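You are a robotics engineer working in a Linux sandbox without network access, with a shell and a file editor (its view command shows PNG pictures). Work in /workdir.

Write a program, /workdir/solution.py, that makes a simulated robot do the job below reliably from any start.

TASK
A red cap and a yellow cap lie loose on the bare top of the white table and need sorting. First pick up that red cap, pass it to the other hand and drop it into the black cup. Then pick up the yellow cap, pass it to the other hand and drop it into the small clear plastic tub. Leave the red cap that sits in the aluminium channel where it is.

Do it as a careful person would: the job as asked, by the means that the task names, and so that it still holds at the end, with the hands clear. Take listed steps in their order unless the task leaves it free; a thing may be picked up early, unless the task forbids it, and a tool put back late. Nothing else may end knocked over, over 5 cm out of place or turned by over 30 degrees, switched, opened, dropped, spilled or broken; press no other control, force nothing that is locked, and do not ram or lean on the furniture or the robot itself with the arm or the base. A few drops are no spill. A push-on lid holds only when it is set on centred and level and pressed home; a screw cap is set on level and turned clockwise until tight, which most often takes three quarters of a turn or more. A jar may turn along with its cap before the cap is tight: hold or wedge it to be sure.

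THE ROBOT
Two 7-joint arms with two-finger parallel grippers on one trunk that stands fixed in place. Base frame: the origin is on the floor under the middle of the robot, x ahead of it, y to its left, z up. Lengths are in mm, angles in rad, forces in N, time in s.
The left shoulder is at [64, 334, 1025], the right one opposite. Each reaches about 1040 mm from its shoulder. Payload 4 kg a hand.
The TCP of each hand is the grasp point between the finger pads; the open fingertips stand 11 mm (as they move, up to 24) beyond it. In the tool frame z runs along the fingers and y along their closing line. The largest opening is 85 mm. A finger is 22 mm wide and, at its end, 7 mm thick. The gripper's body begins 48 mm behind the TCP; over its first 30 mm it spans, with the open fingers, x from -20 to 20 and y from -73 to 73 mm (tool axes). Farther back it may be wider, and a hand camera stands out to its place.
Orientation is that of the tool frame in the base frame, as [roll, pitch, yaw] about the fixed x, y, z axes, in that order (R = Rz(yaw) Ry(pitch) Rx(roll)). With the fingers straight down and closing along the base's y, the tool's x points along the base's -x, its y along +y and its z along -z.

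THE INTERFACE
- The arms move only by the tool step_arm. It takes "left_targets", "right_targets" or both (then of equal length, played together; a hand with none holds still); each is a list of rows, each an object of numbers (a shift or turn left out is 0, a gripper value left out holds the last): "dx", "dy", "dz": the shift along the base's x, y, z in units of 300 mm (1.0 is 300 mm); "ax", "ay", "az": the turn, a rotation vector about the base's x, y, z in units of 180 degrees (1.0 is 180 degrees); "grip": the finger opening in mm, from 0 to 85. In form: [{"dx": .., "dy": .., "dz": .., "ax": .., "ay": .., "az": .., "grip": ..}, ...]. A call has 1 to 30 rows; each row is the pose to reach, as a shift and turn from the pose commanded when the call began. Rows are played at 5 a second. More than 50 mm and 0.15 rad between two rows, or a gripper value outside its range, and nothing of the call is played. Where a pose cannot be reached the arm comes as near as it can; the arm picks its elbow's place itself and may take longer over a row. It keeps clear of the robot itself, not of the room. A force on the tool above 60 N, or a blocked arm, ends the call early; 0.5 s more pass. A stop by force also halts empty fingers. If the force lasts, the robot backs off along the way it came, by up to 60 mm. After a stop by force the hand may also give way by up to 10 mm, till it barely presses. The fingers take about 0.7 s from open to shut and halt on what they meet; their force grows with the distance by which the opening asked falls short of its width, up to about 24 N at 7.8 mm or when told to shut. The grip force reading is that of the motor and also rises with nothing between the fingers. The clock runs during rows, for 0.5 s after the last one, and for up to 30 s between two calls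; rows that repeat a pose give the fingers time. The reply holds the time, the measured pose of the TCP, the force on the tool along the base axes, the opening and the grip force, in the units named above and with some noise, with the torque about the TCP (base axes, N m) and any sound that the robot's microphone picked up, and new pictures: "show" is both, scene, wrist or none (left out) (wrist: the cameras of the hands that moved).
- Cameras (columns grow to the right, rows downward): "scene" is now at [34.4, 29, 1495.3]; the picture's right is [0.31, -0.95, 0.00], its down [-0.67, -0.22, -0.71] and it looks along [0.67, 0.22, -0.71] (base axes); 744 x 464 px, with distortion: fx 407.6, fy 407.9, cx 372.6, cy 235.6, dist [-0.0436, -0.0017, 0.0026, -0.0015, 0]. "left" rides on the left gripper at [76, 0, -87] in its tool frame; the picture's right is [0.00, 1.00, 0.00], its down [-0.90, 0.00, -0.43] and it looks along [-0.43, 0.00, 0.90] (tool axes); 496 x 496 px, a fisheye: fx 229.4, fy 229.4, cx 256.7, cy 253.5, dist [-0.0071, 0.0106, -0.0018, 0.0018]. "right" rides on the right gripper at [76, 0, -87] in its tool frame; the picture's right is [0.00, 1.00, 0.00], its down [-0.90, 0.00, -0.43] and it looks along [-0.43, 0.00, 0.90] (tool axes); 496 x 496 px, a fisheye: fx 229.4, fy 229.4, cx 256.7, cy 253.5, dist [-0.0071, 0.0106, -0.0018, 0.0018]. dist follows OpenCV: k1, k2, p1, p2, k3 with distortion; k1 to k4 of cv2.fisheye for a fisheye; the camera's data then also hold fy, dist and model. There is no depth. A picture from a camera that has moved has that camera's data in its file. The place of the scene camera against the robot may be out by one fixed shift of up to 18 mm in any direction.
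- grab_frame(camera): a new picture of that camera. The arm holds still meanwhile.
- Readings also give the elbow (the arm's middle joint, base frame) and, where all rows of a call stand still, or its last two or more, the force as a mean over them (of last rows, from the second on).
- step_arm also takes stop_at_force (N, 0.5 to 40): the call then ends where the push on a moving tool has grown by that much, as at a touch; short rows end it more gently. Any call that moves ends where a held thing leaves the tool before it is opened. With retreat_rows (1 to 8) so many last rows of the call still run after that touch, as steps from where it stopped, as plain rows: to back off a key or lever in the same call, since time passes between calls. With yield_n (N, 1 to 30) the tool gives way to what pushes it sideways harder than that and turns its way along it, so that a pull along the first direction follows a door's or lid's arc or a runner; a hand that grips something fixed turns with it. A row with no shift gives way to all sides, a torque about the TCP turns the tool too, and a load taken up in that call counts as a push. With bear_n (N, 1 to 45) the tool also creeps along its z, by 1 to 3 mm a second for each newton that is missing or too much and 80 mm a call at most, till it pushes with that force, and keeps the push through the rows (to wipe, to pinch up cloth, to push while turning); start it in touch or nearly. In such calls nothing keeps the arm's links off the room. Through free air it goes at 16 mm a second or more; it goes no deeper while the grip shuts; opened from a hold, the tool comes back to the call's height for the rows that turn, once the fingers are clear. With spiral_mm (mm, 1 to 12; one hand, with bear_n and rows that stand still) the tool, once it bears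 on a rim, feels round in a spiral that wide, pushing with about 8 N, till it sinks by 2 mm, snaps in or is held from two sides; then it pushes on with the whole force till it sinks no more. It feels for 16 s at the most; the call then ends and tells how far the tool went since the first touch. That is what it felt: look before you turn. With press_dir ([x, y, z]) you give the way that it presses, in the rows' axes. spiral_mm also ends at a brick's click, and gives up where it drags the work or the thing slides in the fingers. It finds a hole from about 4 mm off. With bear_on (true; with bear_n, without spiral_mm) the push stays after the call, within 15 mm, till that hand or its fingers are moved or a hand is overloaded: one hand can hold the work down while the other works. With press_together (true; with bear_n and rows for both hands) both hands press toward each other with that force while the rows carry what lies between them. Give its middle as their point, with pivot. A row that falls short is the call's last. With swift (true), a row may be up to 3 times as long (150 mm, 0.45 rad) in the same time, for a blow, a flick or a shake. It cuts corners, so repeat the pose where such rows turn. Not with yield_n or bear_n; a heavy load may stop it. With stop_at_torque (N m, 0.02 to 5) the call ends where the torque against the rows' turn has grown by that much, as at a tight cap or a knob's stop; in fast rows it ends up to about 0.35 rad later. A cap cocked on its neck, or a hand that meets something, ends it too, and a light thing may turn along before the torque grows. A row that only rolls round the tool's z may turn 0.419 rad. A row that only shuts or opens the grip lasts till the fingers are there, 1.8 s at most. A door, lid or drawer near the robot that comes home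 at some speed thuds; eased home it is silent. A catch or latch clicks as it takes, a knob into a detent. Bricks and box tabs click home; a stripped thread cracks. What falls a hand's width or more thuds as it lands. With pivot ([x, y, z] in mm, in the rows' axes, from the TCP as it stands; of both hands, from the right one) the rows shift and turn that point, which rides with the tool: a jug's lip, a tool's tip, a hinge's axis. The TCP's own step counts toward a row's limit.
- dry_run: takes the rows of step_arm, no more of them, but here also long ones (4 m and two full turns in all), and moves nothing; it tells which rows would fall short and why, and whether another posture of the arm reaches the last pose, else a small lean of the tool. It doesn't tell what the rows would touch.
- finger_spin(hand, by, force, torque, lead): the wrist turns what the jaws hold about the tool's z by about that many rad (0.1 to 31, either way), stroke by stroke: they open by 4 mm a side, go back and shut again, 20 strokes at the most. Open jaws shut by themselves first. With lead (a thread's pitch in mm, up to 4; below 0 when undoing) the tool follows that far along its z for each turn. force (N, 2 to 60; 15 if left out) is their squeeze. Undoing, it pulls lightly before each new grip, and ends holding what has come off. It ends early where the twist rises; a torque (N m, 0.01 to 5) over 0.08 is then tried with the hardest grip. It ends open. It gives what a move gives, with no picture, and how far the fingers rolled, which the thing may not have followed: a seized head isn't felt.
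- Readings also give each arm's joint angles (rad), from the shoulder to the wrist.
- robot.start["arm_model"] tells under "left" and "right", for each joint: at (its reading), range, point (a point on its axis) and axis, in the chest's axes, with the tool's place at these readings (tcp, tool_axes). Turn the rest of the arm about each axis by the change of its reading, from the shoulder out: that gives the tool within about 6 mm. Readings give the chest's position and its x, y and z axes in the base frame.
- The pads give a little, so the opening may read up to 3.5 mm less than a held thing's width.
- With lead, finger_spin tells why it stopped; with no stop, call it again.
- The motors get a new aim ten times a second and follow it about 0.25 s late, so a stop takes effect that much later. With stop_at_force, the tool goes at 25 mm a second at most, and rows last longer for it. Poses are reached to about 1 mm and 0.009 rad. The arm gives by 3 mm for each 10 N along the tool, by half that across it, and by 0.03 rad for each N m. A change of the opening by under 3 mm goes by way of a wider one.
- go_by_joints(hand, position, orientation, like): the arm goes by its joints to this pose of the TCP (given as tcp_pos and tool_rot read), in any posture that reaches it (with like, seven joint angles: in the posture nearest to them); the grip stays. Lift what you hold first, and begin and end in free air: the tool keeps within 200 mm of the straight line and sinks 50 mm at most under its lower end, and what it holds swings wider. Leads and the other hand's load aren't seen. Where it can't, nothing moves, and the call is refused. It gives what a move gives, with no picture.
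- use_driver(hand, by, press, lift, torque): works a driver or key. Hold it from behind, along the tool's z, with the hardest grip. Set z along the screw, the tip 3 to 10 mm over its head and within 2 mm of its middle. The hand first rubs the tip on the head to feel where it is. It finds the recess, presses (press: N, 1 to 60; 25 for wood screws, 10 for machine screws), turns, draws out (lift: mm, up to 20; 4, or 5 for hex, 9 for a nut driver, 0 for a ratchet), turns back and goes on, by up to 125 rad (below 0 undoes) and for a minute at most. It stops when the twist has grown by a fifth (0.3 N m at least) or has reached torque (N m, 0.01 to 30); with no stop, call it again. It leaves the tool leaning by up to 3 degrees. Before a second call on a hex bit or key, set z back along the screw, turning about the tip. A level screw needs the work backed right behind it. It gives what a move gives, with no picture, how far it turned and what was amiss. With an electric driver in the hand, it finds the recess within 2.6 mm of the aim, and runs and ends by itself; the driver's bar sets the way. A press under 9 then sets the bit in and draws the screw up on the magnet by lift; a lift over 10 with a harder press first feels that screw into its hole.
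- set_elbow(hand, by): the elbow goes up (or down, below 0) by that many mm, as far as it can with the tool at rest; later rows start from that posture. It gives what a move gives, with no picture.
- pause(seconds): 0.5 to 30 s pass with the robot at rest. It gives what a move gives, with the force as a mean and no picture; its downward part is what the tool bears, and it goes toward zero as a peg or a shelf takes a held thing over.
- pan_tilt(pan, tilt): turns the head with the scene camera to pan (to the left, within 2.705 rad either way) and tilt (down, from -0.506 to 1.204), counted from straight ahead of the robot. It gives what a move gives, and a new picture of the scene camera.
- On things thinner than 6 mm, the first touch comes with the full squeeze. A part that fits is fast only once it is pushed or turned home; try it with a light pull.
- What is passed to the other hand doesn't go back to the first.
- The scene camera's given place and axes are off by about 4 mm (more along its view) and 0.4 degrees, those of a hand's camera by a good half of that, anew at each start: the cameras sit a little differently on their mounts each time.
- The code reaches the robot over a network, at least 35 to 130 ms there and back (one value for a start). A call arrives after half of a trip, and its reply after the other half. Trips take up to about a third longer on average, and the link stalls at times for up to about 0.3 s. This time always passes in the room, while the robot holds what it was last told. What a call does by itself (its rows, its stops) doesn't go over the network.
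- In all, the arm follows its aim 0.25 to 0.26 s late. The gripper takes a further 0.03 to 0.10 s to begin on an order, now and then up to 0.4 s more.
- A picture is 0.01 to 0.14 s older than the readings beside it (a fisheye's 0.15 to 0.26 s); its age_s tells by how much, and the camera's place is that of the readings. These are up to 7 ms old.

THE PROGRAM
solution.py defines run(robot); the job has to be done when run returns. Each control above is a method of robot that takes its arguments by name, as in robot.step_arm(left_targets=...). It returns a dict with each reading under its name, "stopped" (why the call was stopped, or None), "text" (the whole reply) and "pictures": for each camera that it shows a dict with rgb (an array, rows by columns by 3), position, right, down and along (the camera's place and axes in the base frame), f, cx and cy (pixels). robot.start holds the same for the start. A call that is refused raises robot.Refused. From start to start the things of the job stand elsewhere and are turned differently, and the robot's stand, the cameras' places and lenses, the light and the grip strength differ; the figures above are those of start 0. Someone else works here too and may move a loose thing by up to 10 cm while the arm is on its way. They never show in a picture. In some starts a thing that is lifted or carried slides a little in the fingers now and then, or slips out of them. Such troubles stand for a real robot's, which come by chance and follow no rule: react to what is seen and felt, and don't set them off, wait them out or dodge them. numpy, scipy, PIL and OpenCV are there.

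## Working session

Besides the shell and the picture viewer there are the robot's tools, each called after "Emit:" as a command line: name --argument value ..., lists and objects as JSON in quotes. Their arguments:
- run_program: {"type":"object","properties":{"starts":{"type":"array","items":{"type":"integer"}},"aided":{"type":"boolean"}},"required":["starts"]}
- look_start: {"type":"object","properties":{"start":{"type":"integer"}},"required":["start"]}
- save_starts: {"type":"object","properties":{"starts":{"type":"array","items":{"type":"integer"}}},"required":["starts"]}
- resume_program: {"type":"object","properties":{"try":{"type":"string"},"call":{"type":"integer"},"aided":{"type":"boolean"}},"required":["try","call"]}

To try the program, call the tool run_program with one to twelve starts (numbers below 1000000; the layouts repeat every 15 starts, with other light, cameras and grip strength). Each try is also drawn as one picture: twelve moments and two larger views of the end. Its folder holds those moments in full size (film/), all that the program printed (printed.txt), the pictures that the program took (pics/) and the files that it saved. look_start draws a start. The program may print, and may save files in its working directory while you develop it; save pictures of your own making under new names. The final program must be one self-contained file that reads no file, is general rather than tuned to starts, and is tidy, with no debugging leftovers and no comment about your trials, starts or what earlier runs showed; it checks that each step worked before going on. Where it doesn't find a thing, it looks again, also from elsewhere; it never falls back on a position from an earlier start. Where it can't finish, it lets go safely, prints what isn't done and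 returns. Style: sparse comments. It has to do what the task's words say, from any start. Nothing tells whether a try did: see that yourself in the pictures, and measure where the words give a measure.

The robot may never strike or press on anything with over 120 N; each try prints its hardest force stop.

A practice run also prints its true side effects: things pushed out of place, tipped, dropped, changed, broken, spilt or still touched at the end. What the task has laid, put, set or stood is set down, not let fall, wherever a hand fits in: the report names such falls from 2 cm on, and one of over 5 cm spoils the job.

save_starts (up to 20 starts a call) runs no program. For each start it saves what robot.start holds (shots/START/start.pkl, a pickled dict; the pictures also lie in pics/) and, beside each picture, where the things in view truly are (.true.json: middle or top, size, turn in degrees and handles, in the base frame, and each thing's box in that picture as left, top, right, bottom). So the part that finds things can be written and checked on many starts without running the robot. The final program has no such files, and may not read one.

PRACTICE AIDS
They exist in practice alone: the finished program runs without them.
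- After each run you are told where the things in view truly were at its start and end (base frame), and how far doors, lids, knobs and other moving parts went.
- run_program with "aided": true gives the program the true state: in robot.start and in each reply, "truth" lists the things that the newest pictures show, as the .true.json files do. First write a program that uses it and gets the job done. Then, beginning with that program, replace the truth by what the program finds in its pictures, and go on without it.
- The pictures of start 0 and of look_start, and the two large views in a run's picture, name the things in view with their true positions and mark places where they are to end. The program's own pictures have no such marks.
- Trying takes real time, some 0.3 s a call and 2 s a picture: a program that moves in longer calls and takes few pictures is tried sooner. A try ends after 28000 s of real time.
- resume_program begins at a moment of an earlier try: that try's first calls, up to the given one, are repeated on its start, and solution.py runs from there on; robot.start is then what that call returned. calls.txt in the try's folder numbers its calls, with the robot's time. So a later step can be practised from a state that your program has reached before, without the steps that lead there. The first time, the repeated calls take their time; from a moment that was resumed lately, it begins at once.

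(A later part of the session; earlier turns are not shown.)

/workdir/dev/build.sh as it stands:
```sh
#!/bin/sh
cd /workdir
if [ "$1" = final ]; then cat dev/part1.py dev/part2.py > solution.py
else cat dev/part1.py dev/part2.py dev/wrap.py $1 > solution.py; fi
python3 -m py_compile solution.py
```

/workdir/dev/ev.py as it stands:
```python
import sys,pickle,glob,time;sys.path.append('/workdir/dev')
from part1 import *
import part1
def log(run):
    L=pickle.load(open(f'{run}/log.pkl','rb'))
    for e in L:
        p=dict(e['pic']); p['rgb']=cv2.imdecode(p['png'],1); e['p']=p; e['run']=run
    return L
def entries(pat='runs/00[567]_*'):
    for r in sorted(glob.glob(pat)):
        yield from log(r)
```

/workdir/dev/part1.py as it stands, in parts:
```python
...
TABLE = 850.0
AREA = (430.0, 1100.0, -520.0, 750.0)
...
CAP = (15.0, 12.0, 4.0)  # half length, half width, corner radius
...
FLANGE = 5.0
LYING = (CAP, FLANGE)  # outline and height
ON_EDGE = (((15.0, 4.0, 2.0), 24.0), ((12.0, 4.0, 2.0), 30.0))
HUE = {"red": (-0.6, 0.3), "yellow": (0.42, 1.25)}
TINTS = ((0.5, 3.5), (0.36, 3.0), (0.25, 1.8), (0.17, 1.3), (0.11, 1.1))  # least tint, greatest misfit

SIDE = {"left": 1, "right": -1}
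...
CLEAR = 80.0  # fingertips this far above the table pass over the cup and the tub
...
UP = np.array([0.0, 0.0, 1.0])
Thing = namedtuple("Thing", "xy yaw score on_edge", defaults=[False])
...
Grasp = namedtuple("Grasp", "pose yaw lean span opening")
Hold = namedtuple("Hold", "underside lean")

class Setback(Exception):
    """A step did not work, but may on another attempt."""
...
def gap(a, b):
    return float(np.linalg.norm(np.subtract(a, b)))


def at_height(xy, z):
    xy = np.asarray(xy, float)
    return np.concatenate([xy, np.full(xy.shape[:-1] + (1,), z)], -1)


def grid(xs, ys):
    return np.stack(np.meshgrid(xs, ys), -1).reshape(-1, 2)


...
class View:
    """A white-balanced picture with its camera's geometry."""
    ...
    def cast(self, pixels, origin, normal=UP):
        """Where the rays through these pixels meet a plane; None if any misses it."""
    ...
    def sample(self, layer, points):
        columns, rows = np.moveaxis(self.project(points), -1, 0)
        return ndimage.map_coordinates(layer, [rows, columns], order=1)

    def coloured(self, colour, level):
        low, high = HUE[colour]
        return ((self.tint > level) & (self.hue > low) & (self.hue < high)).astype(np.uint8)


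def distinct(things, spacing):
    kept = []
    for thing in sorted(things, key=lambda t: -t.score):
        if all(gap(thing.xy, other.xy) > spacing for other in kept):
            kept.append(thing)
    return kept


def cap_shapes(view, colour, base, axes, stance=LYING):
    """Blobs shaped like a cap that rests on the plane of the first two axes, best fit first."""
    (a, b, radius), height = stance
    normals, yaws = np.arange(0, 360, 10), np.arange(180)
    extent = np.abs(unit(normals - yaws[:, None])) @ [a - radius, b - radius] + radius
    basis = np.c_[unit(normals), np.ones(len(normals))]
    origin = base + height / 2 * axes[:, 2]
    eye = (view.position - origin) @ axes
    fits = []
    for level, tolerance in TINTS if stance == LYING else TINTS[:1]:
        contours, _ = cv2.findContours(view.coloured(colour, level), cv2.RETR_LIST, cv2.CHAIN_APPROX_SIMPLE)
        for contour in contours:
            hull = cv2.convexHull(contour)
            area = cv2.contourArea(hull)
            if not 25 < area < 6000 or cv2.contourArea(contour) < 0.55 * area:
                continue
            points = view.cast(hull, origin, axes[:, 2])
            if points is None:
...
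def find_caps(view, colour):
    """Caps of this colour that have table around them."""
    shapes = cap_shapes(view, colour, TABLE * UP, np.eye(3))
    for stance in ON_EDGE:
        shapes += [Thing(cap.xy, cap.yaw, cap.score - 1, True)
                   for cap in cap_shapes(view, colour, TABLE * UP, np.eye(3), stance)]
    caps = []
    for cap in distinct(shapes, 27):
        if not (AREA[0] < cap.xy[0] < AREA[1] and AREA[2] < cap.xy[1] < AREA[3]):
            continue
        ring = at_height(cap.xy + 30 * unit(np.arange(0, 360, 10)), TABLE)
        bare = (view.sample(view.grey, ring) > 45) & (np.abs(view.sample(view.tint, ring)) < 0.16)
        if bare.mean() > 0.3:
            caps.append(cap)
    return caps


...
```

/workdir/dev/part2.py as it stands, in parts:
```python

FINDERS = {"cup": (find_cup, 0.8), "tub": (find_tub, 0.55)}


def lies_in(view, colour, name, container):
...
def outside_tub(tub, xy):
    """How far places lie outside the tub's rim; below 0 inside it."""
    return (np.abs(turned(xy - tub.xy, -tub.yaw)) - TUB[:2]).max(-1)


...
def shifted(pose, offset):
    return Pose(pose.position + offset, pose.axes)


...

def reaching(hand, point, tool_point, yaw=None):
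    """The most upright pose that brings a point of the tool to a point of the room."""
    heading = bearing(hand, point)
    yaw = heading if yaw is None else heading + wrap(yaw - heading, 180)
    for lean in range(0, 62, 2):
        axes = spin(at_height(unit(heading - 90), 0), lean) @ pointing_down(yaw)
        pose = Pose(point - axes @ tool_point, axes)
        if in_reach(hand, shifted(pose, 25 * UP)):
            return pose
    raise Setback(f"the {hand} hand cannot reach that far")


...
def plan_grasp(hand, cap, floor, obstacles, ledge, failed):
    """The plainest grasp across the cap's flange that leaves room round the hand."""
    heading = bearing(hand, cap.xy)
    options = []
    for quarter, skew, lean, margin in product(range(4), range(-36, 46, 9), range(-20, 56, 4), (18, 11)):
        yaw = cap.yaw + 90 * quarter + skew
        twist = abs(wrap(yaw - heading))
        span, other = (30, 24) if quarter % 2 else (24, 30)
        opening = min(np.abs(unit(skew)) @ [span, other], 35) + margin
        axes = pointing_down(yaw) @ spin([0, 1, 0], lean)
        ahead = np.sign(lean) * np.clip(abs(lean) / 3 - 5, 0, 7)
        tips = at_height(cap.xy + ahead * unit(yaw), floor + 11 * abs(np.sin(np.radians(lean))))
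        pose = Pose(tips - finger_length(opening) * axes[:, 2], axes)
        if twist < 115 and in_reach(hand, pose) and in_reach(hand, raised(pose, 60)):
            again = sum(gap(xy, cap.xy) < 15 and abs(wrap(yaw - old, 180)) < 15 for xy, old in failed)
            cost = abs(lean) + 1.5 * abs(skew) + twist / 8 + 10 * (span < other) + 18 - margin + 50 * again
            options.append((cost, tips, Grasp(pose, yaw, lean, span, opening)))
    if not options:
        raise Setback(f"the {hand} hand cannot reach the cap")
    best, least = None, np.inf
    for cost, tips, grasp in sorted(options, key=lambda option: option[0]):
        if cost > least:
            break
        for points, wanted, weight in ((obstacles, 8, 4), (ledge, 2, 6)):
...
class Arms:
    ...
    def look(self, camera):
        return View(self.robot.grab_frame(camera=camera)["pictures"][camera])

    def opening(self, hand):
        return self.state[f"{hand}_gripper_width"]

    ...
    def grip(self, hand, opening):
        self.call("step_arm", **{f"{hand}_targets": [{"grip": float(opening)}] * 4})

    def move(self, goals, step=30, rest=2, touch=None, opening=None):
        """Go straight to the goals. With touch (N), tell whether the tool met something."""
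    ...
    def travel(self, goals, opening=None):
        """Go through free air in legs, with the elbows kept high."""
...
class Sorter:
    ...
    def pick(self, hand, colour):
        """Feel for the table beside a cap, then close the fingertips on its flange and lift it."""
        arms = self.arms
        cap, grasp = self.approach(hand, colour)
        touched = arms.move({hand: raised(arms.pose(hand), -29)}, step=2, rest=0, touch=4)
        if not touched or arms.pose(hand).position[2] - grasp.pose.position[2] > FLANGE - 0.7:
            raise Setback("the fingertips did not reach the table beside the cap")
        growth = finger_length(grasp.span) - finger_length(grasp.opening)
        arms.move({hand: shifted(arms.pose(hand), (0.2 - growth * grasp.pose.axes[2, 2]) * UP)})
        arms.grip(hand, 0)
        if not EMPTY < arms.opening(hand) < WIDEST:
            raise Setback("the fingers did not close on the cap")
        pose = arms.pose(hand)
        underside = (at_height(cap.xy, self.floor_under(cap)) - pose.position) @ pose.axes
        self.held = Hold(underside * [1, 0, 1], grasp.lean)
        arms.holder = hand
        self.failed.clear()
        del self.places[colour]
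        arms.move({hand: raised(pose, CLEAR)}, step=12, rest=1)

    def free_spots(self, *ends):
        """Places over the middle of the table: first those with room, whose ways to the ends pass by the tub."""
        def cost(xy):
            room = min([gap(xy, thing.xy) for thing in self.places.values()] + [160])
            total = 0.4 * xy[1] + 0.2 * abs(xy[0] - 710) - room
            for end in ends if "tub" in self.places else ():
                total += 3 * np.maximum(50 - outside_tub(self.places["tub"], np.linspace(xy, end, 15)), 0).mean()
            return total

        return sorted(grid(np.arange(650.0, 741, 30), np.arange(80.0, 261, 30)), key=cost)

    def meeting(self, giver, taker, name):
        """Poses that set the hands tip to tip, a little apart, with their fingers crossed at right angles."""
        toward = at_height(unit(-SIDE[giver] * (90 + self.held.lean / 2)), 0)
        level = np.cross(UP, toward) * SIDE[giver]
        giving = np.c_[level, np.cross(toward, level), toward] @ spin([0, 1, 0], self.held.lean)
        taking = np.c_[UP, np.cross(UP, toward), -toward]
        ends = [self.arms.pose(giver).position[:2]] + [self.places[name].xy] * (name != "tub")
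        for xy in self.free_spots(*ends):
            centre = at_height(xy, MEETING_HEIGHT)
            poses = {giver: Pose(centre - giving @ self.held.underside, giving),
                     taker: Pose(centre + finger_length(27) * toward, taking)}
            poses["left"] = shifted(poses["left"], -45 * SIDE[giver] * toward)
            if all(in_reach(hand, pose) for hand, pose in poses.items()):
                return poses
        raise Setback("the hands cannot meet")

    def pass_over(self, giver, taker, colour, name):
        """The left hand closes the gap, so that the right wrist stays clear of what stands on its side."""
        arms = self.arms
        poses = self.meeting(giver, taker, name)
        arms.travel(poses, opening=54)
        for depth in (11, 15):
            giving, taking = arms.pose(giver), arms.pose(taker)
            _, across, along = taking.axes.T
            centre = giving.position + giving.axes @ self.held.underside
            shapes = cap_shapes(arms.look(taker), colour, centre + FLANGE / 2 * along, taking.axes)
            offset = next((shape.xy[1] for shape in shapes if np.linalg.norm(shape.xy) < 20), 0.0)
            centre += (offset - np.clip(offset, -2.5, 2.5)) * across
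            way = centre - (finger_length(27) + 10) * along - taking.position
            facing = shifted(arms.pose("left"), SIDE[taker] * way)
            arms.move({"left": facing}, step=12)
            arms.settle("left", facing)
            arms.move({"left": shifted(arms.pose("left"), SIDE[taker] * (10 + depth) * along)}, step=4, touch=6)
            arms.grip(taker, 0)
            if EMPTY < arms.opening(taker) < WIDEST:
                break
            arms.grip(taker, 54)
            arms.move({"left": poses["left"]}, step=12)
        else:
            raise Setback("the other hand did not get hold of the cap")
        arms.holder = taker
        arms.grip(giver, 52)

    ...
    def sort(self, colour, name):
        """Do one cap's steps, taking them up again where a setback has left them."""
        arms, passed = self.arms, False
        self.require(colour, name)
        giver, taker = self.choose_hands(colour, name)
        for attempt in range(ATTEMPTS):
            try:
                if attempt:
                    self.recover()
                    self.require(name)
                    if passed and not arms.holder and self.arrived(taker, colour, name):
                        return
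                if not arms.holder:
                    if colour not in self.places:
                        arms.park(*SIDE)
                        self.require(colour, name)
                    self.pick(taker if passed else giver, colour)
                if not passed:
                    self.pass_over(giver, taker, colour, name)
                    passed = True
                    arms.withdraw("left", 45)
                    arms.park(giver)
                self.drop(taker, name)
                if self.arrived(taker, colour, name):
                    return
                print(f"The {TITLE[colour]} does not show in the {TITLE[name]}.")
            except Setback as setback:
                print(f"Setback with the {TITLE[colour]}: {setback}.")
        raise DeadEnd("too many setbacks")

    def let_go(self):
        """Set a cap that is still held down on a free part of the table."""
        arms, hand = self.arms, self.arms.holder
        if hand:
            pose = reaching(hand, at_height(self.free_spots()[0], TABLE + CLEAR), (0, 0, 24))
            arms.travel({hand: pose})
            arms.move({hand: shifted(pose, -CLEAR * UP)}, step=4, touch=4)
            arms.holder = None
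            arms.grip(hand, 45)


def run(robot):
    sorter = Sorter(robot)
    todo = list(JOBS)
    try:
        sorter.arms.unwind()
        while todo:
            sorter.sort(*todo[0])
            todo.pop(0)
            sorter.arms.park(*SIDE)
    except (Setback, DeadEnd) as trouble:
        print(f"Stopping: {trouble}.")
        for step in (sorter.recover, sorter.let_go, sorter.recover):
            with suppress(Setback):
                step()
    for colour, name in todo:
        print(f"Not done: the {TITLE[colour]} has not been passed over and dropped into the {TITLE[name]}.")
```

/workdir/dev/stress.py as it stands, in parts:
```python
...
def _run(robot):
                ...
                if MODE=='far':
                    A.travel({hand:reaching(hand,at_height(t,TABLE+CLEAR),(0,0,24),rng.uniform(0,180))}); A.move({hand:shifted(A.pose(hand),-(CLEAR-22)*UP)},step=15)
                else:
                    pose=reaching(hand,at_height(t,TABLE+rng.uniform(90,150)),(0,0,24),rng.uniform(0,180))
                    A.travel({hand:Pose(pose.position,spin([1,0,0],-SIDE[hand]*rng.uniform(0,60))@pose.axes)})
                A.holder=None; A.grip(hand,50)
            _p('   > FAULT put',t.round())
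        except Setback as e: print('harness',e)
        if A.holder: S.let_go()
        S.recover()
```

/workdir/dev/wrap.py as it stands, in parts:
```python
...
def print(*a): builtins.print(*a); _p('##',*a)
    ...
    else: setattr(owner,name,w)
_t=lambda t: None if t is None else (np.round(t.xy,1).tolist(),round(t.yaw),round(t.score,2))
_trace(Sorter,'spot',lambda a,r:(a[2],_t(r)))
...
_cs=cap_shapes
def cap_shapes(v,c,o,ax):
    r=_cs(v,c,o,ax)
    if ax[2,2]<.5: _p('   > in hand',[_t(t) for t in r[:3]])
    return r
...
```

```bash
cd /workdir; nproc; cat > dev/ev_edge.py <<'E'
from ev import *
from multiprocessing import Pool
def one(r):
    out=[];n=0
    for k,e in enumerate(log(r)):
        if 'pass_over' in e['tag']: continue
        v=View(e['p']); n+=1
        for c in HUE:
            for t in find_caps(v,c):
                if t.on_edge or (r.endswith('010_start1') and k>=10 and gap(t.xy,(817,-50))<60): out.append((r[5:],k,e['cam'],e['tag'][-25:],c,t.xy.round().tolist(),t.yaw,round(t.score,2),t.on_edge))
    return n,out
if __name__=='__main__':
    R=[f[:-8] for f in sorted(glob.glob('runs/*/log.pkl')) if f[5:8]>='006']
    with Pool(4) as P: res=P.map(one,R)
    print(sum(n for n,_ in res))
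    for _,o in res:
        for x in o: print(*x)
E
time python3 dev/ev_edge.py > /tmp/o.txt; wc -l /tmp/o.txt; head -70 /tmp/o.txt
```

```text
2
8 /tmp/o.txt
787
006_start0 14 right over sorting cup red [693.0, -158.0] 113.0 -3.3 True
006_start0 32 right inside spare parts box yellow [609.0, -23.0] 147.0 -3.67 True
006_start5 14 right over sorting cup red [735.0, -267.0] 97.0 -4.26 True
007_start13 24 left held yellow plastic cap yellow [490.0, -4.0] 94.0 -3.03 True
007_start14 14 right over sorting cup red [779.0, -234.0] 84.0 -3.65 True
010_start1 18 right vey/views/view_from_above red [816.0, -53.0] 164.0 -4.39 True
010_start1 19 right vey/views/view_from_above red [818.0, -50.0] 166.0 -4.38 True
real	0m47.185s
user	1m14.063s
sys	0m7.635s
```

```bash
cd /workdir; cat > /tmp/t.py <<'E'
import sys;sys.path.append('/workdir/dev')
from ev import *
L=log('runs/010_start1')
for k in range(10,21):
    v=View(L[k]['p'])
    for level in (.5,.36):
      cs,_=cv2.findContours(v.coloured('red',level), cv2.RETR_LIST, cv2.CHAIN_APPROX_SIMPLE)
      for c in cs:
        hull=cv2.convexHull(c)
        P=v.cast(hull,865*UP)
        if P is None or gap(P.mean(0)[:2],(817,-50))>40: continue
        r=cv2.minAreaRect(P[:,:2].astype(np.float32))
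        sl=(P.mean(0)-v.position); sl=sl[:2]/sl[2]
        print(k,level,L[k]['cam'],cv2.contourArea(hull),cv2.contourArea(c),np.round(r[0]),np.round(r[1]),round(r[2]),sl.round(2))
    for st in ON_EDGE: print('    ',[(t.xy.round().tolist(),t.yaw,round(t.score,2)) for t in cap_shapes(v,'red',TABLE*UP,np.eye(3),st)])
E
python3 /tmp/t.py
```

```text
10 0.5 scene 6.5 5.5 [825. -48.] [ 6. 24.] 76 [-1.25  0.08]
10 0.36 scene 23.5 20.5 [823. -49.] [11. 39.] 79 [-1.25  0.08]
     []
     [([718.0, -973.0], 24.0, np.float64(-3.38))]
11 0.5 scene 14.5 12.5 [826. -49.] [ 7. 32.] 79 [-1.29  0.14]
11 0.36 scene 29.0 27.0 [827. -49.] [11. 42.] 78 [-1.3   0.14]
     []
     []
12 0.5 scene 12.5 12.0 [823. -47.] [ 5. 35.] 77 [-1.3   0.02]
12 0.36 scene 32.0 30.5 [823. -47.] [11. 44.] 77 [-1.29  0.02]
     []
     []
     [([813.0, 462.0], 117.0, np.float64(-3.25))]
     []
14 0.5 left 39.5 34.5 [819. -51.] [20. 13.] 90 [-0.01  0.94]
14 0.36 left 79.0 75.5 [819. -50.] [28. 16.] 89 [-0.02  0.94]
     [([818.0, 462.0], 176.0, np.float64(-2.47))]
     [([818.0, 461.0], 176.0, np.float64(-0.91))]
15 0.5 left 16.0 13.0 [820. -52.] [ 3. 16.] 64 [-0.13  0.13]
15 0.36 left 46.5 45.0 [820. -52.] [ 6. 19.] 64 [-0.14  0.13]
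     []
     []
16 0.5 left 45.5 41.0 [819. -51.] [ 7. 25.] 67 [-0.6   0.03]
16 0.36 left 85.5 80.0 [818. -52.] [11. 30.] 69 [-0.6   0.03]
     []
     []
17 0.5 right 101.0 95.0 [812. -55.] [23. 19.] 57 [-0.55 -0.62]
17 0.36 right 136.5 132.0 [811. -54.] [27. 21.] 49 [-0.54 -0.62]
     []
     []
18 0.5 right 75.0 71.0 [816. -53.] [15. 21.] 63 [-0.01 -0.63]
18 0.36 right 107.5 102.5 [816. -53.] [18. 24.] 63 [-0.   -0.63]
     []
     [([816.0, -53.0], 164.0, np.float64(-3.39))]
19 0.5 right 40.0 38.5 [818. -49.] [ 7. 17.] 69 [-0.12  0.18]
19 0.36 right 70.0 68.0 [818. -48.] [10. 21.] 69 [-0.12  0.18]
     []
     [([818.0, -50.0], 166.0, np.float64(-3.38))]
20 0.5 right 26.0 21.0 [814. -49.] [ 5. 18.] 62 [-0.59  0.29]
20 0.36 right 51.5 47.5 [813. -48.] [ 8. 27.] 68 [-0.58  0.29]
     []
     []
```

```bash
cd /workdir; sed -i 's/ in TINTS if stance == LYING else TINTS\[:1\]:/ in TINTS:/' dev/part1.py; time python3 dev/ev_edge.py > /tmp/o.txt; wc -l /tmp/o.txt; head -70 /tmp/o.txt
```

```text
48 /tmp/o.txt
787
006_start0 14 right over sorting cup red [683.0, -187.0] 14.0 -1.69 True
006_start0 14 right over sorting cup red [693.0, -158.0] 113.0 -3.3 True
006_start0 17 right out sorting cup red [752.0, -111.0] 5.0 -1.97 True
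006_start0 17 right out sorting cup red [775.0, -133.0] 91.0 -2.32 True
006_start0 18 right check sorting cup red [773.0, -133.0] 84.0 -2.07 True
006_start0 18 right check sorting cup red [749.0, -114.0] 14.0 -2.09 True
006_start0 22 left pre yellow plastic cap yellow [569.0, 180.0] 57.0 -2.09 True
006_start0 32 right inside spare parts box yellow [606.0, -24.0] 160.0 -3.47 True
006_start2 25 left meet yellow plastic cap yellow [682.0, -278.0] 107.0 -2.46 True
006_start3 14 right over sorting cup red [668.0, -304.0] 24.0 -1.81 True
006_start3 17 right out sorting cup red [773.0, -269.0] 89.0 -3.75 True
006_start4 18 right check sorting cup red [828.0, -214.0] 104.0 -3.24 True
006_start5 14 right over sorting cup red [712.0, -288.0] 38.0 -2.52 True
006_start5 14 right over sorting cup red [735.0, -267.0] 97.0 -4.26 True
006_start6 14 right over sorting cup red [667.0, -284.0] 25.0 -1.59 True
007_start10 19 scene before yellow [587.0, 747.0] 71.0 -1.92 True
007_start11 14 right over sorting cup red [744.0, -203.0] 15.0 -3.3 True
007_start11 17 right out sorting cup red [804.0, -163.0] 26.0 -3.79 True
007_start11 18 right check sorting cup red [799.0, -167.0] 32.0 -3.54 True
007_start12 3 scene before yellow [1001.0, 732.0] 162.0 -2.58 True
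007_start12 14 right over sorting cup red [745.0, -290.0] 45.0 -2.17 True
007_start12 35 scene end yellow [809.0, 728.0] 2.0 -2.79 True
007_start13 8 left held red plastic cap red [518.0, 319.0] 108.0 -3.59 True
007_start13 24 left held yellow plastic cap yellow [490.0, -4.0] 94.0 -3.03 True
007_start14 14 right over sorting cup red [792.0, -241.0] 61.0 -2.08 True
007_start14 30 right over spare parts box yellow [549.0, -310.0] 19.0 -3.17 True
007_start9 14 right over sorting cup red [750.0, -216.0] 24.0 -2.56 True
009_start15 11 left pick/approach/follow yellow [605.0, 199.0] 31.0 -2.07 True
009_start16 11 right p/inspect/view_from_above red [816.0, -285.0] 98.0 -3.4 True
009_start16 19 right p/inspect/view_from_above red [597.0, -72.0] 178.0 -1.47 True
009_start17 5 right p/inspect/view_from_above red [688.0, -260.0] 17.0 -2.05 True
009_start17 13 right p/inspect/view_from_above yellow [473.0, -288.0] 24.0 -2.72 True
009_start18 9 right p/inspect/view_from_above red [637.0, -313.0] 23.0 -2.18 True
009_start18 9 right p/inspect/view_from_above red [614.0, -276.0] 53.0 -3.58 True
009_start18 18 scene require/survey/views yellow [950.0, 731.0] 7.0 -2.09 True
009_start19 12 right d/inspect/view_from_above red [839.0, -221.0] 129.0 -2.98 True
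009_start19 21 left pick/approach/follow yellow [508.0, 131.0] 86.0 -2.2 True
009_start20 5 right p/inspect/view_from_above red [700.0, -304.0] 25.0 -1.7 True
009_start22 7 right d/inspect/view_from_above red [721.0, -300.0] 33.0 -2.8 True
009_start22 12 left pick/approach/follow yellow [471.0, 109.0] 85.0 -2.16 True
010_start1 3 right _run/pick/approach/follow yellow [734.0, 273.0] 112.0 -1.98 True
010_start1 15 left vey/views/view_from_above red [819.0, -53.0] 163.0 -3.53 True
010_start1 16 left vey/views/view_from_above red [817.0, -53.0] 135.0 -3.94 True
010_start1 17 right vey/views/view_from_above red [812.0, -54.0] 153.0 -3.83 True
010_start1 18 right vey/views/view_from_above red [816.0, -53.0] 162.0 -3.7 True
010_start1 19 right vey/views/view_from_above red [818.0, -50.0] 166.0 -3.63 True
010_start6 5 scene _run/require/survey/views yellow [862.0, 738.0] 3.0 -2.54 True
real	1m28.656s
user	2m29.429s
sys	0m4.002s
```

```bash
cd /workdir; cat > /tmp/t.py <<'E'
import sys;sys.path.append('/workdir/dev')
from ev import *
L=log('runs/010_start1')
for k in range(10,21):
    v=View(L[k]['p']); print(k,L[k]['cam'])
    for level in (.36,.25,.17,.11):
      part1.TINTS=((level,9),)
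      print('  ',level,[[(t.xy.round().tolist(),t.yaw,round(float(t.score),2)) for t in cap_shapes(v,'red',TABLE*UP,np.eye(3),st) if gap(t.xy,(817,-50))<40] for st in (LYING,)+ON_EDGE])
E
python3 /tmp/t.py
```

```text
10 scene
   0.36 [[], [], []]
   0.25 [[([841.0, -52.0], 170.0, -4.35)], [([829.0, -51.0], 145.0, -4.35)], [([825.0, -51.0], 124.0, -3.8)]]
   0.17 [[([838.0, -51.0], 170.0, -3.75)], [([827.0, -50.0], 147.0, -3.62)], [([823.0, -50.0], 126.0, -3.32)]]
   0.11 [[([840.0, -52.0], 174.0, -4.96)], [([828.0, -51.0], 155.0, -2.43)], [([824.0, -51.0], 135.0, -2.26)]]
11 scene
   0.36 [[([843.0, -52.0], 168.0, -4.93)], [([831.0, -51.0], 136.0, -5.17)], [([827.0, -51.0], 115.0, -4.57)]]
   0.25 [[([843.0, -53.0], 166.0, -4.52)], [([831.0, -51.0], 154.0, -3.45)], [([827.0, -51.0], 136.0, -3.46)]]
   0.17 [[([843.0, -53.0], 167.0, -4.95)], [([831.0, -51.0], 153.0, -2.92)], [([827.0, -51.0], 133.0, -2.73)]]
   0.11 [[([843.0, -53.0], 166.0, -5.94)], [([831.0, -52.0], 157.0, -1.97)], [([827.0, -51.0], 146.0, -2.16)]]
12 scene
   0.36 [[([839.0, -48.0], 170.0, -4.74)], [([827.0, -48.0], 144.0, -4.29)], [([823.0, -48.0], 126.0, -3.94)]]
   0.25 [[([839.0, -48.0], 170.0, -3.91)], [([827.0, -48.0], 146.0, -4.15)], [([823.0, -48.0], 125.0, -3.83)]]
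   0.17 [[([839.0, -49.0], 167.0, -5.05)], [([826.0, -49.0], 152.0, -2.3)], [([822.0, -49.0], 137.0, -2.27)]]
   0.11 [[([839.0, -49.0], 167.0, -5.08)], [([827.0, -48.0], 153.0, -2.22)], [([823.0, -48.0], 137.0, -2.17)]]
13 left
   0.36 [[], [], []]
   0.25 [[], [], []]
   0.17 [[], [], []]
   0.11 [[], [], []]
14 left
   0.36 [[([820.0, -61.0], 95.0, -3.24)], [([820.0, -52.0], 164.0, -4.29)], [([820.0, -49.0], 167.0, -3.49)]]
   0.25 [[([819.0, -61.0], 92.0, -2.54)], [([819.0, -52.0], 165.0, -3.64)], [([819.0, -49.0], 167.0, -2.7)]]
   0.17 [[([819.0, -61.0], 93.0, -2.21)], [([819.0, -52.0], 156.0, -3.3)], [([819.0, -49.0], 164.0, -2.22)]]
   0.11 [[([819.0, -61.0], 92.0, -1.94)], [([819.0, -52.0], 155.0, -3.18)], [([819.0, -50.0], 164.0, -1.99)]]
15 left
   0.36 [[([821.0, -55.0], 155.0, -4.75)], [([820.0, -54.0], 162.0, -3.89)], [([819.0, -53.0], 163.0, -2.53)]]
   0.25 [[([821.0, -55.0], 155.0, -4.36)], [([820.0, -54.0], 157.0, -3.45)], [([819.0, -53.0], 163.0, -2.11)]]
   0.17 [[([821.0, -55.0], 156.0, -4.25)], [([820.0, -54.0], 163.0, -2.81)], [([819.0, -54.0], 163.0, -1.51)]]
   0.11 [[([821.0, -55.0], 154.0, -3.65)], [([820.0, -54.0], 157.0, -2.76)], [([819.0, -53.0], 162.0, -1.48)]]
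16 left
   0.36 [[([825.0, -53.0], 157.0, -4.61)], [([819.0, -53.0], 144.0, -3.83)], [([817.0, -53.0], 135.0, -2.94)]]
   0.25 [[([824.0, -53.0], 156.0, -4.19)], [([818.0, -53.0], 146.0, -3.28)], [([816.0, -53.0], 142.0, -2.46)]]
   0.17 [[([824.0, -53.0], 162.0, -3.76)], [([818.0, -53.0], 146.0, -2.75)], [([816.0, -53.0], 138.0, -1.92)]]
   0.11 [[([824.0, -53.0], 157.0, -3.56)], [([818.0, -53.0], 146.0, -2.54)], [([816.0, -53.0], 142.0, -1.72)]]
17 right
   0.36 [[([819.0, -46.0], 165.0, -3.0)], [([813.0, -52.0], 155.0, -3.07)], [([812.0, -54.0], 153.0, -2.83)]]
   0.25 [[([819.0, -46.0], 54.0, -2.38)], [([813.0, -52.0], 154.0, -2.92)], [([812.0, -54.0], 151.0, -2.37)]]
   0.17 [[([819.0, -46.0], 5.0, -2.13)], [([814.0, -52.0], 157.0, -2.39)], [([812.0, -54.0], 155.0, -1.87)]]
   0.11 [[([819.0, -46.0], 36.0, -1.56)], [([814.0, -52.0], 156.0, -1.82)], [([812.0, -54.0], 154.0, -1.27)]]
18 right
   0.36 [[([816.0, -45.0], 146.0, -3.46)], [([816.0, -51.0], 157.0, -3.26)], [([816.0, -53.0], 162.0, -2.7)]]
   0.25 [[([816.0, -46.0], 146.0, -3.31)], [([816.0, -52.0], 156.0, -2.7)], [([816.0, -54.0], 158.0, -2.05)]]
   0.17 [[([816.0, -46.0], 145.0, -2.61)], [([816.0, -52.0], 155.0, -2.4)], [([816.0, -54.0], 157.0, -1.54)]]
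   0.11 [[([816.0, -46.0], 145.0, -2.52)], [([816.0, -52.0], 155.0, -2.13)], [([816.0, -54.0], 158.0, -1.31)]]
19 right
   0.36 [[([819.0, -52.0], 154.0, -4.58)], [([818.0, -50.0], 164.0, -3.95)], [([818.0, -50.0], 166.0, -2.63)]]
   0.25 [[([819.0, -52.0], 155.0, -4.16)], [([818.0, -50.0], 164.0, -3.4)], [([818.0, -49.0], 166.0, -2.08)]]
   0.17 [[([819.0, -51.0], 155.0, -3.82)], [([818.0, -50.0], 164.0, -3.13)], [([818.0, -49.0], 165.0, -1.77)]]
   0.11 [[([819.0, -51.0], 155.0, -3.45)], [([818.0, -50.0], 163.0, -2.55)], [([818.0, -49.0], 165.0, -1.23)]]
20 right
   0.36 [[([820.0, -53.0], 152.0, -5.01)], [([814.0, -50.0], 145.0, -5.24)], [([813.0, -49.0], 134.0, -4.61)]]
   0.25 [[([820.0, -53.0], 151.0, -4.57)], [([814.0, -50.0], 146.0, -4.3)], [([812.0, -49.0], 136.0, -3.76)]]
   0.17 [[([820.0, -53.0], 151.0, -4.39)], [([814.0, -50.0], 146.0, -3.45)], [([812.0, -49.0], 143.0, -2.93)]]
   0.11 [[([820.0, -53.0], 149.0, -3.97)], [([814.0, -50.0], 153.0, -3.28)], [([812.0, -49.0], 145.0, -2.78)]]
```

```bash
cd /workdir; cat > dev/ev_edge.py <<'E'
from ev import *
from multiprocessing import Pool
ST=(((15.0, 3.0, 2.0), 23.0), ((12.0, 3.0, 2.0), 28.0))
def peak(v,xy,z): return round(float(v.sample(v.tint,at_height(xy+grid(np.arange(-10,11),np.arange(-10,11)),z)).max()),2)
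def one(r):
    out=[];pk=[]
    T=part1.TINTS
    for k,e in enumerate(log(r)):
        if any(w in e['tag'] for w in('pass_over','drop','held','over ','meet','inside','out ','check','arrived')) or (e['tag'].startswith('inspect') or e['tag'].startswith('_run/inspect')): continue
        v=View(e['p'])
        for c in HUE:
            part1.TINTS=T
            ly=cap_shapes(v,c,TABLE*UP,np.eye(3))
            ins=lambda t: AREA[0]<t.xy[0]<AREA[1] and AREA[2]<t.xy[1]<AREA[3]
            for t in ly:
                if ins(t): pk.append((c,e['cam']=='scene',peak(v,t.xy,TABLE+4),-t.score))
            part1.TINTS=tuple((l,2.5) for l,_ in T)
            ed=distinct([t for st in ST for t in cap_shapes(v,c,TABLE*UP,np.eye(3),st)],27)
            for t in ed:
                near=[round(float(l.score),2) for l in ly if gap(l.xy,t.xy)<27]
                if ins(t) and (not near or near[0]<t.score-.5): out.append((r[5:],k,e['cam'],e['tag'][-25:],c,t.xy.round().tolist(),t.yaw,round(t.score,2),near,peak(v,t.xy,TABLE+13)))
    part1.TINTS=T
    return pk,out
if __name__=='__main__':
    R=[f[:-8] for f in sorted(glob.glob('runs/*/log.pkl')) if f[5:8]>='006']
    with Pool(2) as P: res=P.map(one,R)
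    pk=[p for a,_ in res for p in a]
    for c in HUE:
        for s in (0,1):
            a=np.array([p[2:] for p in pk if p[0]==c and p[1]==s]); print(c,s,len(a),np.percentile(a[:,0],(0,2,10,50)).round(2),np.percentile(a[:,1],(50,90,98,100)).round(2))
    for _,o in res:
        for x in o: print(*x)
E
time python3 dev/ev_edge.py > /tmp/o.txt; wc -l /tmp/o.txt; head -4 /tmp/o.txt;  awk '$NF>0.3' /tmp/o.txt | tail -n +5 | head -70
```

```text
165 /tmp/o.txt
red 0 378 [0.45 0.56 0.64 0.69] [0.65 1.92 2.83 3.41]
red 1 171 [0.63 0.66 0.71 0.74] [1.41 2.05 2.32 2.5 ]
yellow 0 270 [0.21 0.55 0.68 0.83] [0.47 1.18 2.52 3.27]
yellow 1 109 [0.19 0.35 0.38 0.87] [0.89 1.08 2.76 3.  ]
006_start0 15 right rim sorting cup red [714.0, -182.0] 12.0 -2.33 [] 0.38
006_start0 28 right in yellow plastic cap red [766.0, 491.0] 176.0 -1.61 [] 0.65
006_start2 12 right in red plastic cap red [764.0, 451.0] 176.0 -2.34 [] 0.68
006_start2 27 right near yellow plastic cap red [765.0, 449.0] 156.0 -2.44 [] 0.66
006_start2 31 right rim spare parts box red [772.0, -219.0] 63.0 -1.86 [-2.97] 0.71
006_start3 7 left at red plastic cap red [760.0, 464.0] 122.0 -2.01 [] 0.69
006_start3 28 right in yellow plastic cap red [763.0, 443.0] 175.0 -2.44 [] 0.68
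006_start3 29 right taken yellow plastic cap red [764.0, 442.0] 3.0 -1.5 [] 0.68
006_start5 15 right rim sorting cup red [758.0, -285.0] 24.0 -2.48 [] 0.57
006_start6 3 scene before yellow [707.0, 120.0] 92.0 -2.17 [] 0.35
006_start6 19 scene before yellow [849.0, 748.0] 84.0 -2.03 [] 0.37
006_start6 29 right taken yellow plastic cap red [766.0, 446.0] 145.0 -2.21 [] 0.67
006_start7 0 scene survey yellow [1078.0, 683.0] 5.0 -1.79 [] 0.37
006_start7 0 scene survey yellow [692.0, 696.0] 26.0 -2.26 [] 0.38
006_start7 3 scene before yellow [631.0, 714.0] 6.0 -1.89 [] 0.39
007_start10 12 right in red plastic cap yellow [1043.0, 729.0] 95.0 -2.41 [] 0.36
007_start10 31 right rim spare parts box yellow [484.0, -282.0] 22.0 -1.57 [] 0.48
007_start11 11 right near red plastic cap red [816.0, 441.0] 144.0 -2.38 [] 0.69
007_start11 15 right rim sorting cup red [787.0, -223.0] 17.0 -1.9 [] 0.51
007_start11 23 left at yellow plastic cap red [812.0, 437.0] 165.0 -2.34 [] 0.72
007_start12 0 scene survey yellow [1001.0, 727.0] 159.0 -2.33 [] 0.37
007_start12 3 scene before yellow [1002.0, 733.0] 164.0 -2.15 [] 0.37
007_start12 3 scene before yellow [699.0, 749.0] 24.0 -2.29 [] 0.37
007_start12 12 right in red plastic cap red [764.0, 447.0] 176.0 -1.88 [] 0.67
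007_start12 15 right rim sorting cup red [785.0, -290.0] 26.0 -0.65 [] 0.57
007_start12 19 scene before yellow [819.0, 743.0] 65.0 -2.26 [] 0.36
007_start12 27 right near yellow plastic cap red [764.0, 449.0] 175.0 -2.48 [] 0.67
007_start12 35 scene end yellow [810.0, 729.0] 3.0 -1.24 [] 0.37
007_start13 11 right near red plastic cap yellow [1073.0, 733.0] 85.0 -1.73 [] 0.39
007_start13 12 right in red plastic cap red [763.0, 396.0] 174.0 -1.65 [] 0.68
007_start13 13 right taken red plastic cap red [765.0, 396.0] 166.0 -2.32 [] 0.65
007_start13 28 right in yellow plastic cap red [764.0, 397.0] 176.0 -2.04 [] 0.69
007_start13 29 right taken yellow plastic cap red [765.0, 395.0] 4.0 -2.34 [] 0.66
007_start14 11 right near red plastic cap red [817.0, 445.0] 135.0 -2.39 [] 0.67
007_start14 15 right rim sorting cup red [823.0, -236.0] 47.0 -0.97 [] 0.51
007_start14 27 right near yellow plastic cap red [817.0, 445.0] 135.0 -2.18 [] 0.68
007_start14 31 right rim spare parts box red [866.0, -217.0] 68.0 -2.14 [-2.91] 0.7
007_start8 11 right near red plastic cap red [763.0, 441.0] 156.0 -1.88 [] 0.67
007_start8 12 right in red plastic cap red [762.0, 440.0] 174.0 -2.4 [] 0.68
007_start8 19 scene before yellow [951.0, 736.0] 7.0 -2.34 [] 0.36
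007_start8 28 right in yellow plastic cap red [763.0, 441.0] 146.0 -2.39 [] 0.69
007_start9 11 right near red plastic cap red [764.0, 444.0] 6.0 -2.28 [] 0.68
007_start9 13 right taken red plastic cap red [765.0, 448.0] 5.0 -2.1 [] 0.68
007_start9 15 right rim sorting cup red [788.0, -206.0] 23.0 -2.4 [] 0.57
007_start9 15 right rim sorting cup yellow [773.0, -166.0] 3.0 -1.36 [] 0.56
007_start9 28 right in yellow plastic cap red [766.0, 446.0] 156.0 -1.86 [] 0.67
007_start9 29 right taken yellow plastic cap red [766.0, 446.0] 165.0 -2.17 [] 0.64
009_start16 3 left pick/approach/follow red [817.0, 438.0] 153.0 -1.85 [] 0.67
009_start18 12 scene require/survey/views yellow [598.0, 746.0] 46.0 -1.87 [] 0.31
009_start18 18 scene require/survey/views yellow [947.0, 729.0] 178.0 -1.29 [] 0.38
009_start18 18 scene require/survey/views yellow [803.0, 734.0] 7.0 -1.97 [] 0.38
009_start19 5 left s/inspect/view_from_above red [810.0, 439.0] 135.0 -2.45 [] 0.71
009_start19 19 left s/inspect/view_from_above red [810.0, 438.0] 136.0 -2.4 [] 0.7
009_start19 22 left pick/approach/follow red [812.0, 431.0] 175.0 -1.77 [] 0.74
009_start21 0 scene require/survey/views yellow [689.0, 127.0] 94.0 -2.15 [] 0.38
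009_start21 8 scene require/survey/views yellow [689.0, 127.0] 94.0 -2.15 [] 0.38
010_start1 10 scene _run/require/survey/views red [826.0, -51.0] 144.0 -1.84 [] 0.56
010_start1 11 scene _run/require/survey/views red [828.0, -51.0] 153.0 -1.65 [] 0.6
010_start1 12 scene _run/require/survey/views red [824.0, -48.0] 144.0 -1.68 [] 0.58
010_start1 14 left vey/views/view_from_above red [819.0, -51.0] 163.0 -1.77 [] 0.65
010_start1 15 left vey/views/view_from_above red [819.0, -54.0] 163.0 -1.36 [] 0.55
010_start1 16 left vey/views/view_from_above red [817.0, -53.0] 144.0 -1.45 [] 0.68
010_start1 17 right vey/views/view_from_above red [813.0, -53.0] 155.0 -0.95 [] 0.62
010_start1 18 right vey/views/view_from_above red [816.0, -53.0] 157.0 -0.82 [] 0.61
010_start1 19 right vey/views/view_from_above red [818.0, -49.0] 164.0 -1.58 [] 0.67
010_start1 20 right vey/views/view_from_above red [813.0, -49.0] 146.0 -2.4 [] 0.67
010_start6 0 scene _run/require/survey/views yellow [743.0, 735.0] 165.0 -1.79 [] 0.37
010_start6 5 scene _run/require/survey/views yellow [862.0, 738.0] 5.0 -1.03 [] 0.37
010_start6 19 scene _run/require/survey/views yellow [705.0, 121.0] 88.0 -2.03 [] 0.36
010_start6 27 scene _run/require/survey/views yellow [708.0, 121.0] 94.0 -2.49 [] 0.35
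real	1m15.521s
user	2m2.852s
sys	0m3.053s
```

```bash
cd /workdir; python3 - <<'E'
p=open('dev/part1.py').read()
p=p.replace('''LYING = (CAP, FLANGE)  # outline and height
ON_EDGE = (((15.0, 4.0, 2.0), 24.0), ((12.0, 4.0, 2.0), 30.0))
''','')
p=p.replace('''TINTS = ((0.5, 3.5), (0.36, 3.0), (0.25, 1.8), (0.17, 1.3), (0.11, 1.1))  # least tint, greatest misfit
''','''TINTS = (0.5, 0.36, 0.25, 0.17, 0.11)

# A cap's outline from above, its height and the misfit allowed at each of the tints.
LYING = (CAP, FLANGE, (3.5, 3.0, 1.8, 1.3, 1.1))
ON_EDGE = (((15.0, 3.0, 2.0), 23.0, (2.5,) * 5), ((12.0, 3.0, 2.0), 28.0, (2.5,) * 5))
''')
p=p.replace("(a, b, radius), height = stance","(a, b, radius), height, tolerances = stance")
p=p.replace("for level, tolerance in TINTS:","for level, tolerance in zip(TINTS, tolerances):")
p=p.replace('''        shapes += [Thing(cap.xy, cap.yaw, cap.score - 1, True)
                   for cap in cap_shapes(view, colour, TABLE * UP, np.eye(3), stance)]
''','''        for cap in cap_shapes(view, colour, TABLE * UP, np.eye(3), stance):
            core = at_height(cap.xy + grid(range(-8, 9), range(-8, 9)), TABLE + 13)
            if view.sample(view.tint, core).max() > 0.47:
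                shapes.append(cap._replace(score=cap.score - 1, on_edge=True))
''')
p=p.replace('Hold = namedtuple("Hold", "underside lean")','Hold = namedtuple("Hold", "underside lean flat")')
open('dev/part1.py','w').write(p)

p=open('dev/part2.py').read()
p=p.replace("cap_shapes(arms.look(taker), colour, centre + FLANGE / 2 * along, taking.axes)","cap_shapes(arms.look(taker), colour, centre, taking.axes)")
p=p.replace('''def reaching(hand, point, tool_point, yaw=None):''','''def reaching(hand, point, tool_point, yaw=None, least_lean=0):''')
p=p.replace("for lean in range(0, 62, 2):","for lean in range(least_lean, 62, 2):")
p=p.replace('''    for quarter, skew, lean, margin in product(range(4), range(-36, 46, 9), range(-20, 56, 4), (18, 11)):''',
'''    quarters = (1, 3) if cap.on_edge else range(4)
    for quarter, skew, lean, margin in product(quarters, range(-36, 46, 9), range(-20, 56, 4), (18, 11)):''')
p=p.replace("1.5 * abs(skew)","2.2 * abs(skew)")
p=p.replace("self.held = Hold(underside * [1, 0, 1], grasp.lean)","self.held = Hold(underside * [1, 0, 1], grasp.lean, not cap.on_edge and arms.opening(hand) > 15)")
old=p[p.index("    def free_spots"):p.index("    def meeting")]
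new='''    def room_at(self, xy):
        return min([gap(xy, thing.xy) for thing in self.places.values()] + [160])

    def lay_down(self):
        """Set a cap that is held down on a free part of the table, tilted if it has to fall flat."""
        arms, hand = self.arms, self.arms.holder
        if hand:
            xy = max(FREE_SPOTS * [1, SIDE[hand]], key=self.room_at)
            lean = 0 if self.held.flat or self.held.lean > 24 else max(self.held.lean + 36, 0)
            pose = reaching(hand, at_height(xy, TABLE + CLEAR), (0, 0, 24), least_lean=lean)
            arms.travel({hand: pose})
            arms.move({hand: shifted(pose, (25 - CLEAR) * UP)}, step=10, touch=6)
            arms.move({hand: shifted(arms.pose(hand), -28 * UP)}, step=2, rest=0, touch=4)
            arms.holder = None
            arms.grip(hand, 45)

    def meeting_spots(self, ends):
        """First the places with room, whose ways to the ends pass by the tub."""
        def cost(xy):
            total = 0.4 * xy[1] + 0.2 * abs(xy[0] - 710) - self.room_at(xy)
            for end in ends if "tub" in self.places else ():
                total += 3 * np.maximum(50 - outside_tub(self.places["tub"], np.linspace(xy, end, 15)), 0).mean()
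            return total

        return sorted(FREE_SPOTS, key=cost)

'''
p=p.replace(old,new)
p=p.replace("for xy in self.free_spots(*ends):","for xy in self.meeting_spots(ends):")
p=p.replace('''FINDERS = {"cup": (find_cup, 0.8), "tub": (find_tub, 0.55)}
''','''FINDERS = {"cup": (find_cup, 0.8), "tub": (find_tub, 0.55)}
FREE_SPOTS = grid(np.arange(650.0, 741, 30), np.arange(80.0, 261, 30))
''')
old=p[p.index("    def let_go"):p.index("def run(")]
p=p.replace("\n"+old,"\n\n")
p=p.replace("sorter.let_go","sorter.lay_down")
p=p.replace('''                if not passed:
                    self.pass_over''','''                if not passed:
                    if not self.held.flat:
                        self.lay_down()
                        raise Setback("the cap was held on edge and has been laid down flat")
                    self.pass_over''')
open('dev/part2.py','w').write(p)
E
sed -i 's/def cap_shapes(v,c,o,ax):/def cap_shapes(v,c,o,ax,*a):/; s/r=_cs(v,c,o,ax)/r=_cs(v,c,o,ax,*a)/; s/round(t.yaw),round(t.score,2))/round(t.yaw),round(t.score,2))+("EDGE",)*t.on_edge/' dev/wrap.py
sed -i 's/S.let_go()/S.lay_down()/' dev/stress.py
sed -n 60,76p runs/010_start1/log.txt | cut -c1-150; sed -n 44,52p runs/010_start1/calls.txt; dev/build.sh; tail -25 dev/part2.py
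```

```text
40 93.9 _run/pick/move  r [741.7, -23.9, 872.1] F [-1, -1, 2] w 52.5 [0.3, 1.2, -0.2, 0.5, 0.0, 1.4, 0.7] el [431, -213, 1193] stopped in row 14 (righ
41 95.1 _run/pick/move  r [741.8, -23.7, 875.3] F [0, 0, 0] w 52.5 [0.3, 1.2, -0.2, 0.5, 0.0, 1.4, 0.7] el [428, -212, 1193] 
42 97.1 _run/pick/grip  r [743.5, -24.0, 881.7] F [0, -1, 7] w 19.1 [0.3, 1.2, -0.2, 0.4, 0.0, 1.4, 0.7] el [426, -212, 1191] 
43 99.2 _run/pick/move  r [733.3, -40.1, 954.1] F [0, 0, 0] w 19.1 [0.3, 1.1, -0.2, 0.3, 0.0, 1.6, 0.7] el [419, -221, 1217] 
44 101.2 _run/pass_over/travel/move  l [515.7, 363.3, 1108.0] F [0, 0, 0] w 54.4 [-0.5, 0.4, -0.2, 1.3, -0.4, 1.6, 0.9] el [203, 420, 1413] 
44 101.2 _run/pass_over/travel/move  r [725.0, -9.5, 972.0] F [0, 1, -1] w 19.1 [0.1, 0.9, -0.4, 0.8, -0.3, 1.1, 0.6] el [401, -313, 1271] 
45 103.2 _run/pass_over/travel/move  l [606.3, 256.1, 1058.3] F [0, 0, 0] w 54.4 [-0.6, 0.7, -0.4, 1.3, -0.8, 1.4, 1.5] el [288, 491, 1338] heard: thu
45 103.2 _run/pass_over/travel/move  r [718.2, 16.4, 988.1] F [1, 0, 0] w 0.0 [-0.2, 1.1, -0.7, 1.1, -0.7, 0.9, 0.6] el [419, -392, 1239] heard: thud 
## cycle 1 the cap slipped out of the fingers
46 105.0 _run/recover/grip  r [718.5, 16.0, 987.9] F [1, 0, 0] w 38.0 [-0.2, 1.1, -0.6, 1.1, -0.7, 0.9, 0.6] el [419, -392, 1239] 
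47 108.4 _run/recover/park/travel/move  l [513.1, 361.6, 1109.5] F [-1, 0, 0] w 85.2 [-0.5, 0.4, -0.2, 1.3, -0.4, 1.6, 0.9] el [197, 417, 1415] 
47 108.4 _run/recover/park/travel/move  r [567.8, -224.4, 1071.8] F [0, 0, 0] w 84.9 [-0.4, 0.5, -0.4, 1.3, -0.4, 1.3, 0.3] el [239, -403, 1400] 
48 111.4 _run/recover/park/travel/move  l [420.9, 470.1, 1160.3] F [0, 1, 0] w 85.2 [-0.4, 0.2, -0.1, 1.3, 0.0, 1.7, 0.4] el [127, 365, 1440] 
48 111.4 _run/recover/park/travel/move  r [419.9, -470.1, 1162.6] F [0, 0, -1] w 84.9 [-0.5, 0.2, -0.2, 1.3, 0.0, 1.7, 0.3] el [126, -375, 1440] 
50 pic 10 scene _run/require/survey/views
   > spot ('red', None)
   > spot ('yellow', ([653.0, 312.1], 88, np.float64(-0.94)))
44 101.2 s step_arm
45 103.2 s step_arm
46 105.0 s step_arm
47 108.4 s step_arm
48 111.4 s step_arm
49 112.4 s pan_tilt
50 112.5 s grab_frame
51 114.7 s pan_tilt
52 114.8 s grab_frame
                self.drop(taker, name)
                if self.arrived(taker, colour, name):
                    return
                print(f"The {TITLE[colour]} does not show in the {TITLE[name]}.")
            except Setback as setback:
                print(f"Setback with the {TITLE[colour]}: {setback}.")
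        raise DeadEnd("too many setbacks")


def run(robot):
    sorter = Sorter(robot)
    todo = list(JOBS)
    try:
        sorter.arms.unwind()
        while todo:
            sorter.sort(*todo[0])
            todo.pop(0)
            sorter.arms.park(*SIDE)
    except (Setback, DeadEnd) as trouble:
        print(f"Stopping: {trouble}.")
        for step in (sorter.recover, sorter.lay_down, sorter.recover):
            with suppress(Setback):
                step()
    for colour, name in todo:
        print(f"Not done: the {TITLE[colour]} has not been passed over and dropped into the {TITLE[name]}.")
```

Emit:
resume_program --try "010_start1" --call 48

```text
start 1: the program ran to its end; ended at 303 s after 112 calls; force stops 0; side effects: none; picture: runs/012_start1/film.png
truly, at the start (base frame, mm): red plastic cap middle [759.0, 205.0, 855.0], turned -2.0 degrees; sorting cup middle [873.0, -267.0, 882.0], turned 131.0 degrees; yellow plastic cap middle [653.0, 310.0, 855.0], turned -95.0 degrees; spare parts box middle [641.0, -92.0, 880.0], turned -35.0 degrees
truly, at the end (base frame, mm): sorting cup middle [873.0, -267.0, 882.0], turned 131.0 degrees; yellow plastic cap middle [641.0, -92.0, 859.0], turned 54.0 degrees; spare parts box middle [641.0, -92.0, 880.0], turned -35.0 degrees
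truly, parts that move: top left table drawer slides from 0 (shut) to 380 (open) mm: 0 at the start, 0 to 0 on the way, 0 at the end; vacuum regulator knob turns from -60 (shut) to 60 (open) degrees: -0 at the start, -0 to -0 on the way, -0 at the end; top right table drawer slides from 0 (shut) to 380 (open) mm: 0 at the start, 0 to 0 on the way, 0 at the end; pump switch turns from -10 (shut) to 10 (open) degrees: -10 at the start, -10 to -10 on the way, -10 at the end
Setback with the red cap: the cap slipped out of the fingers.
```

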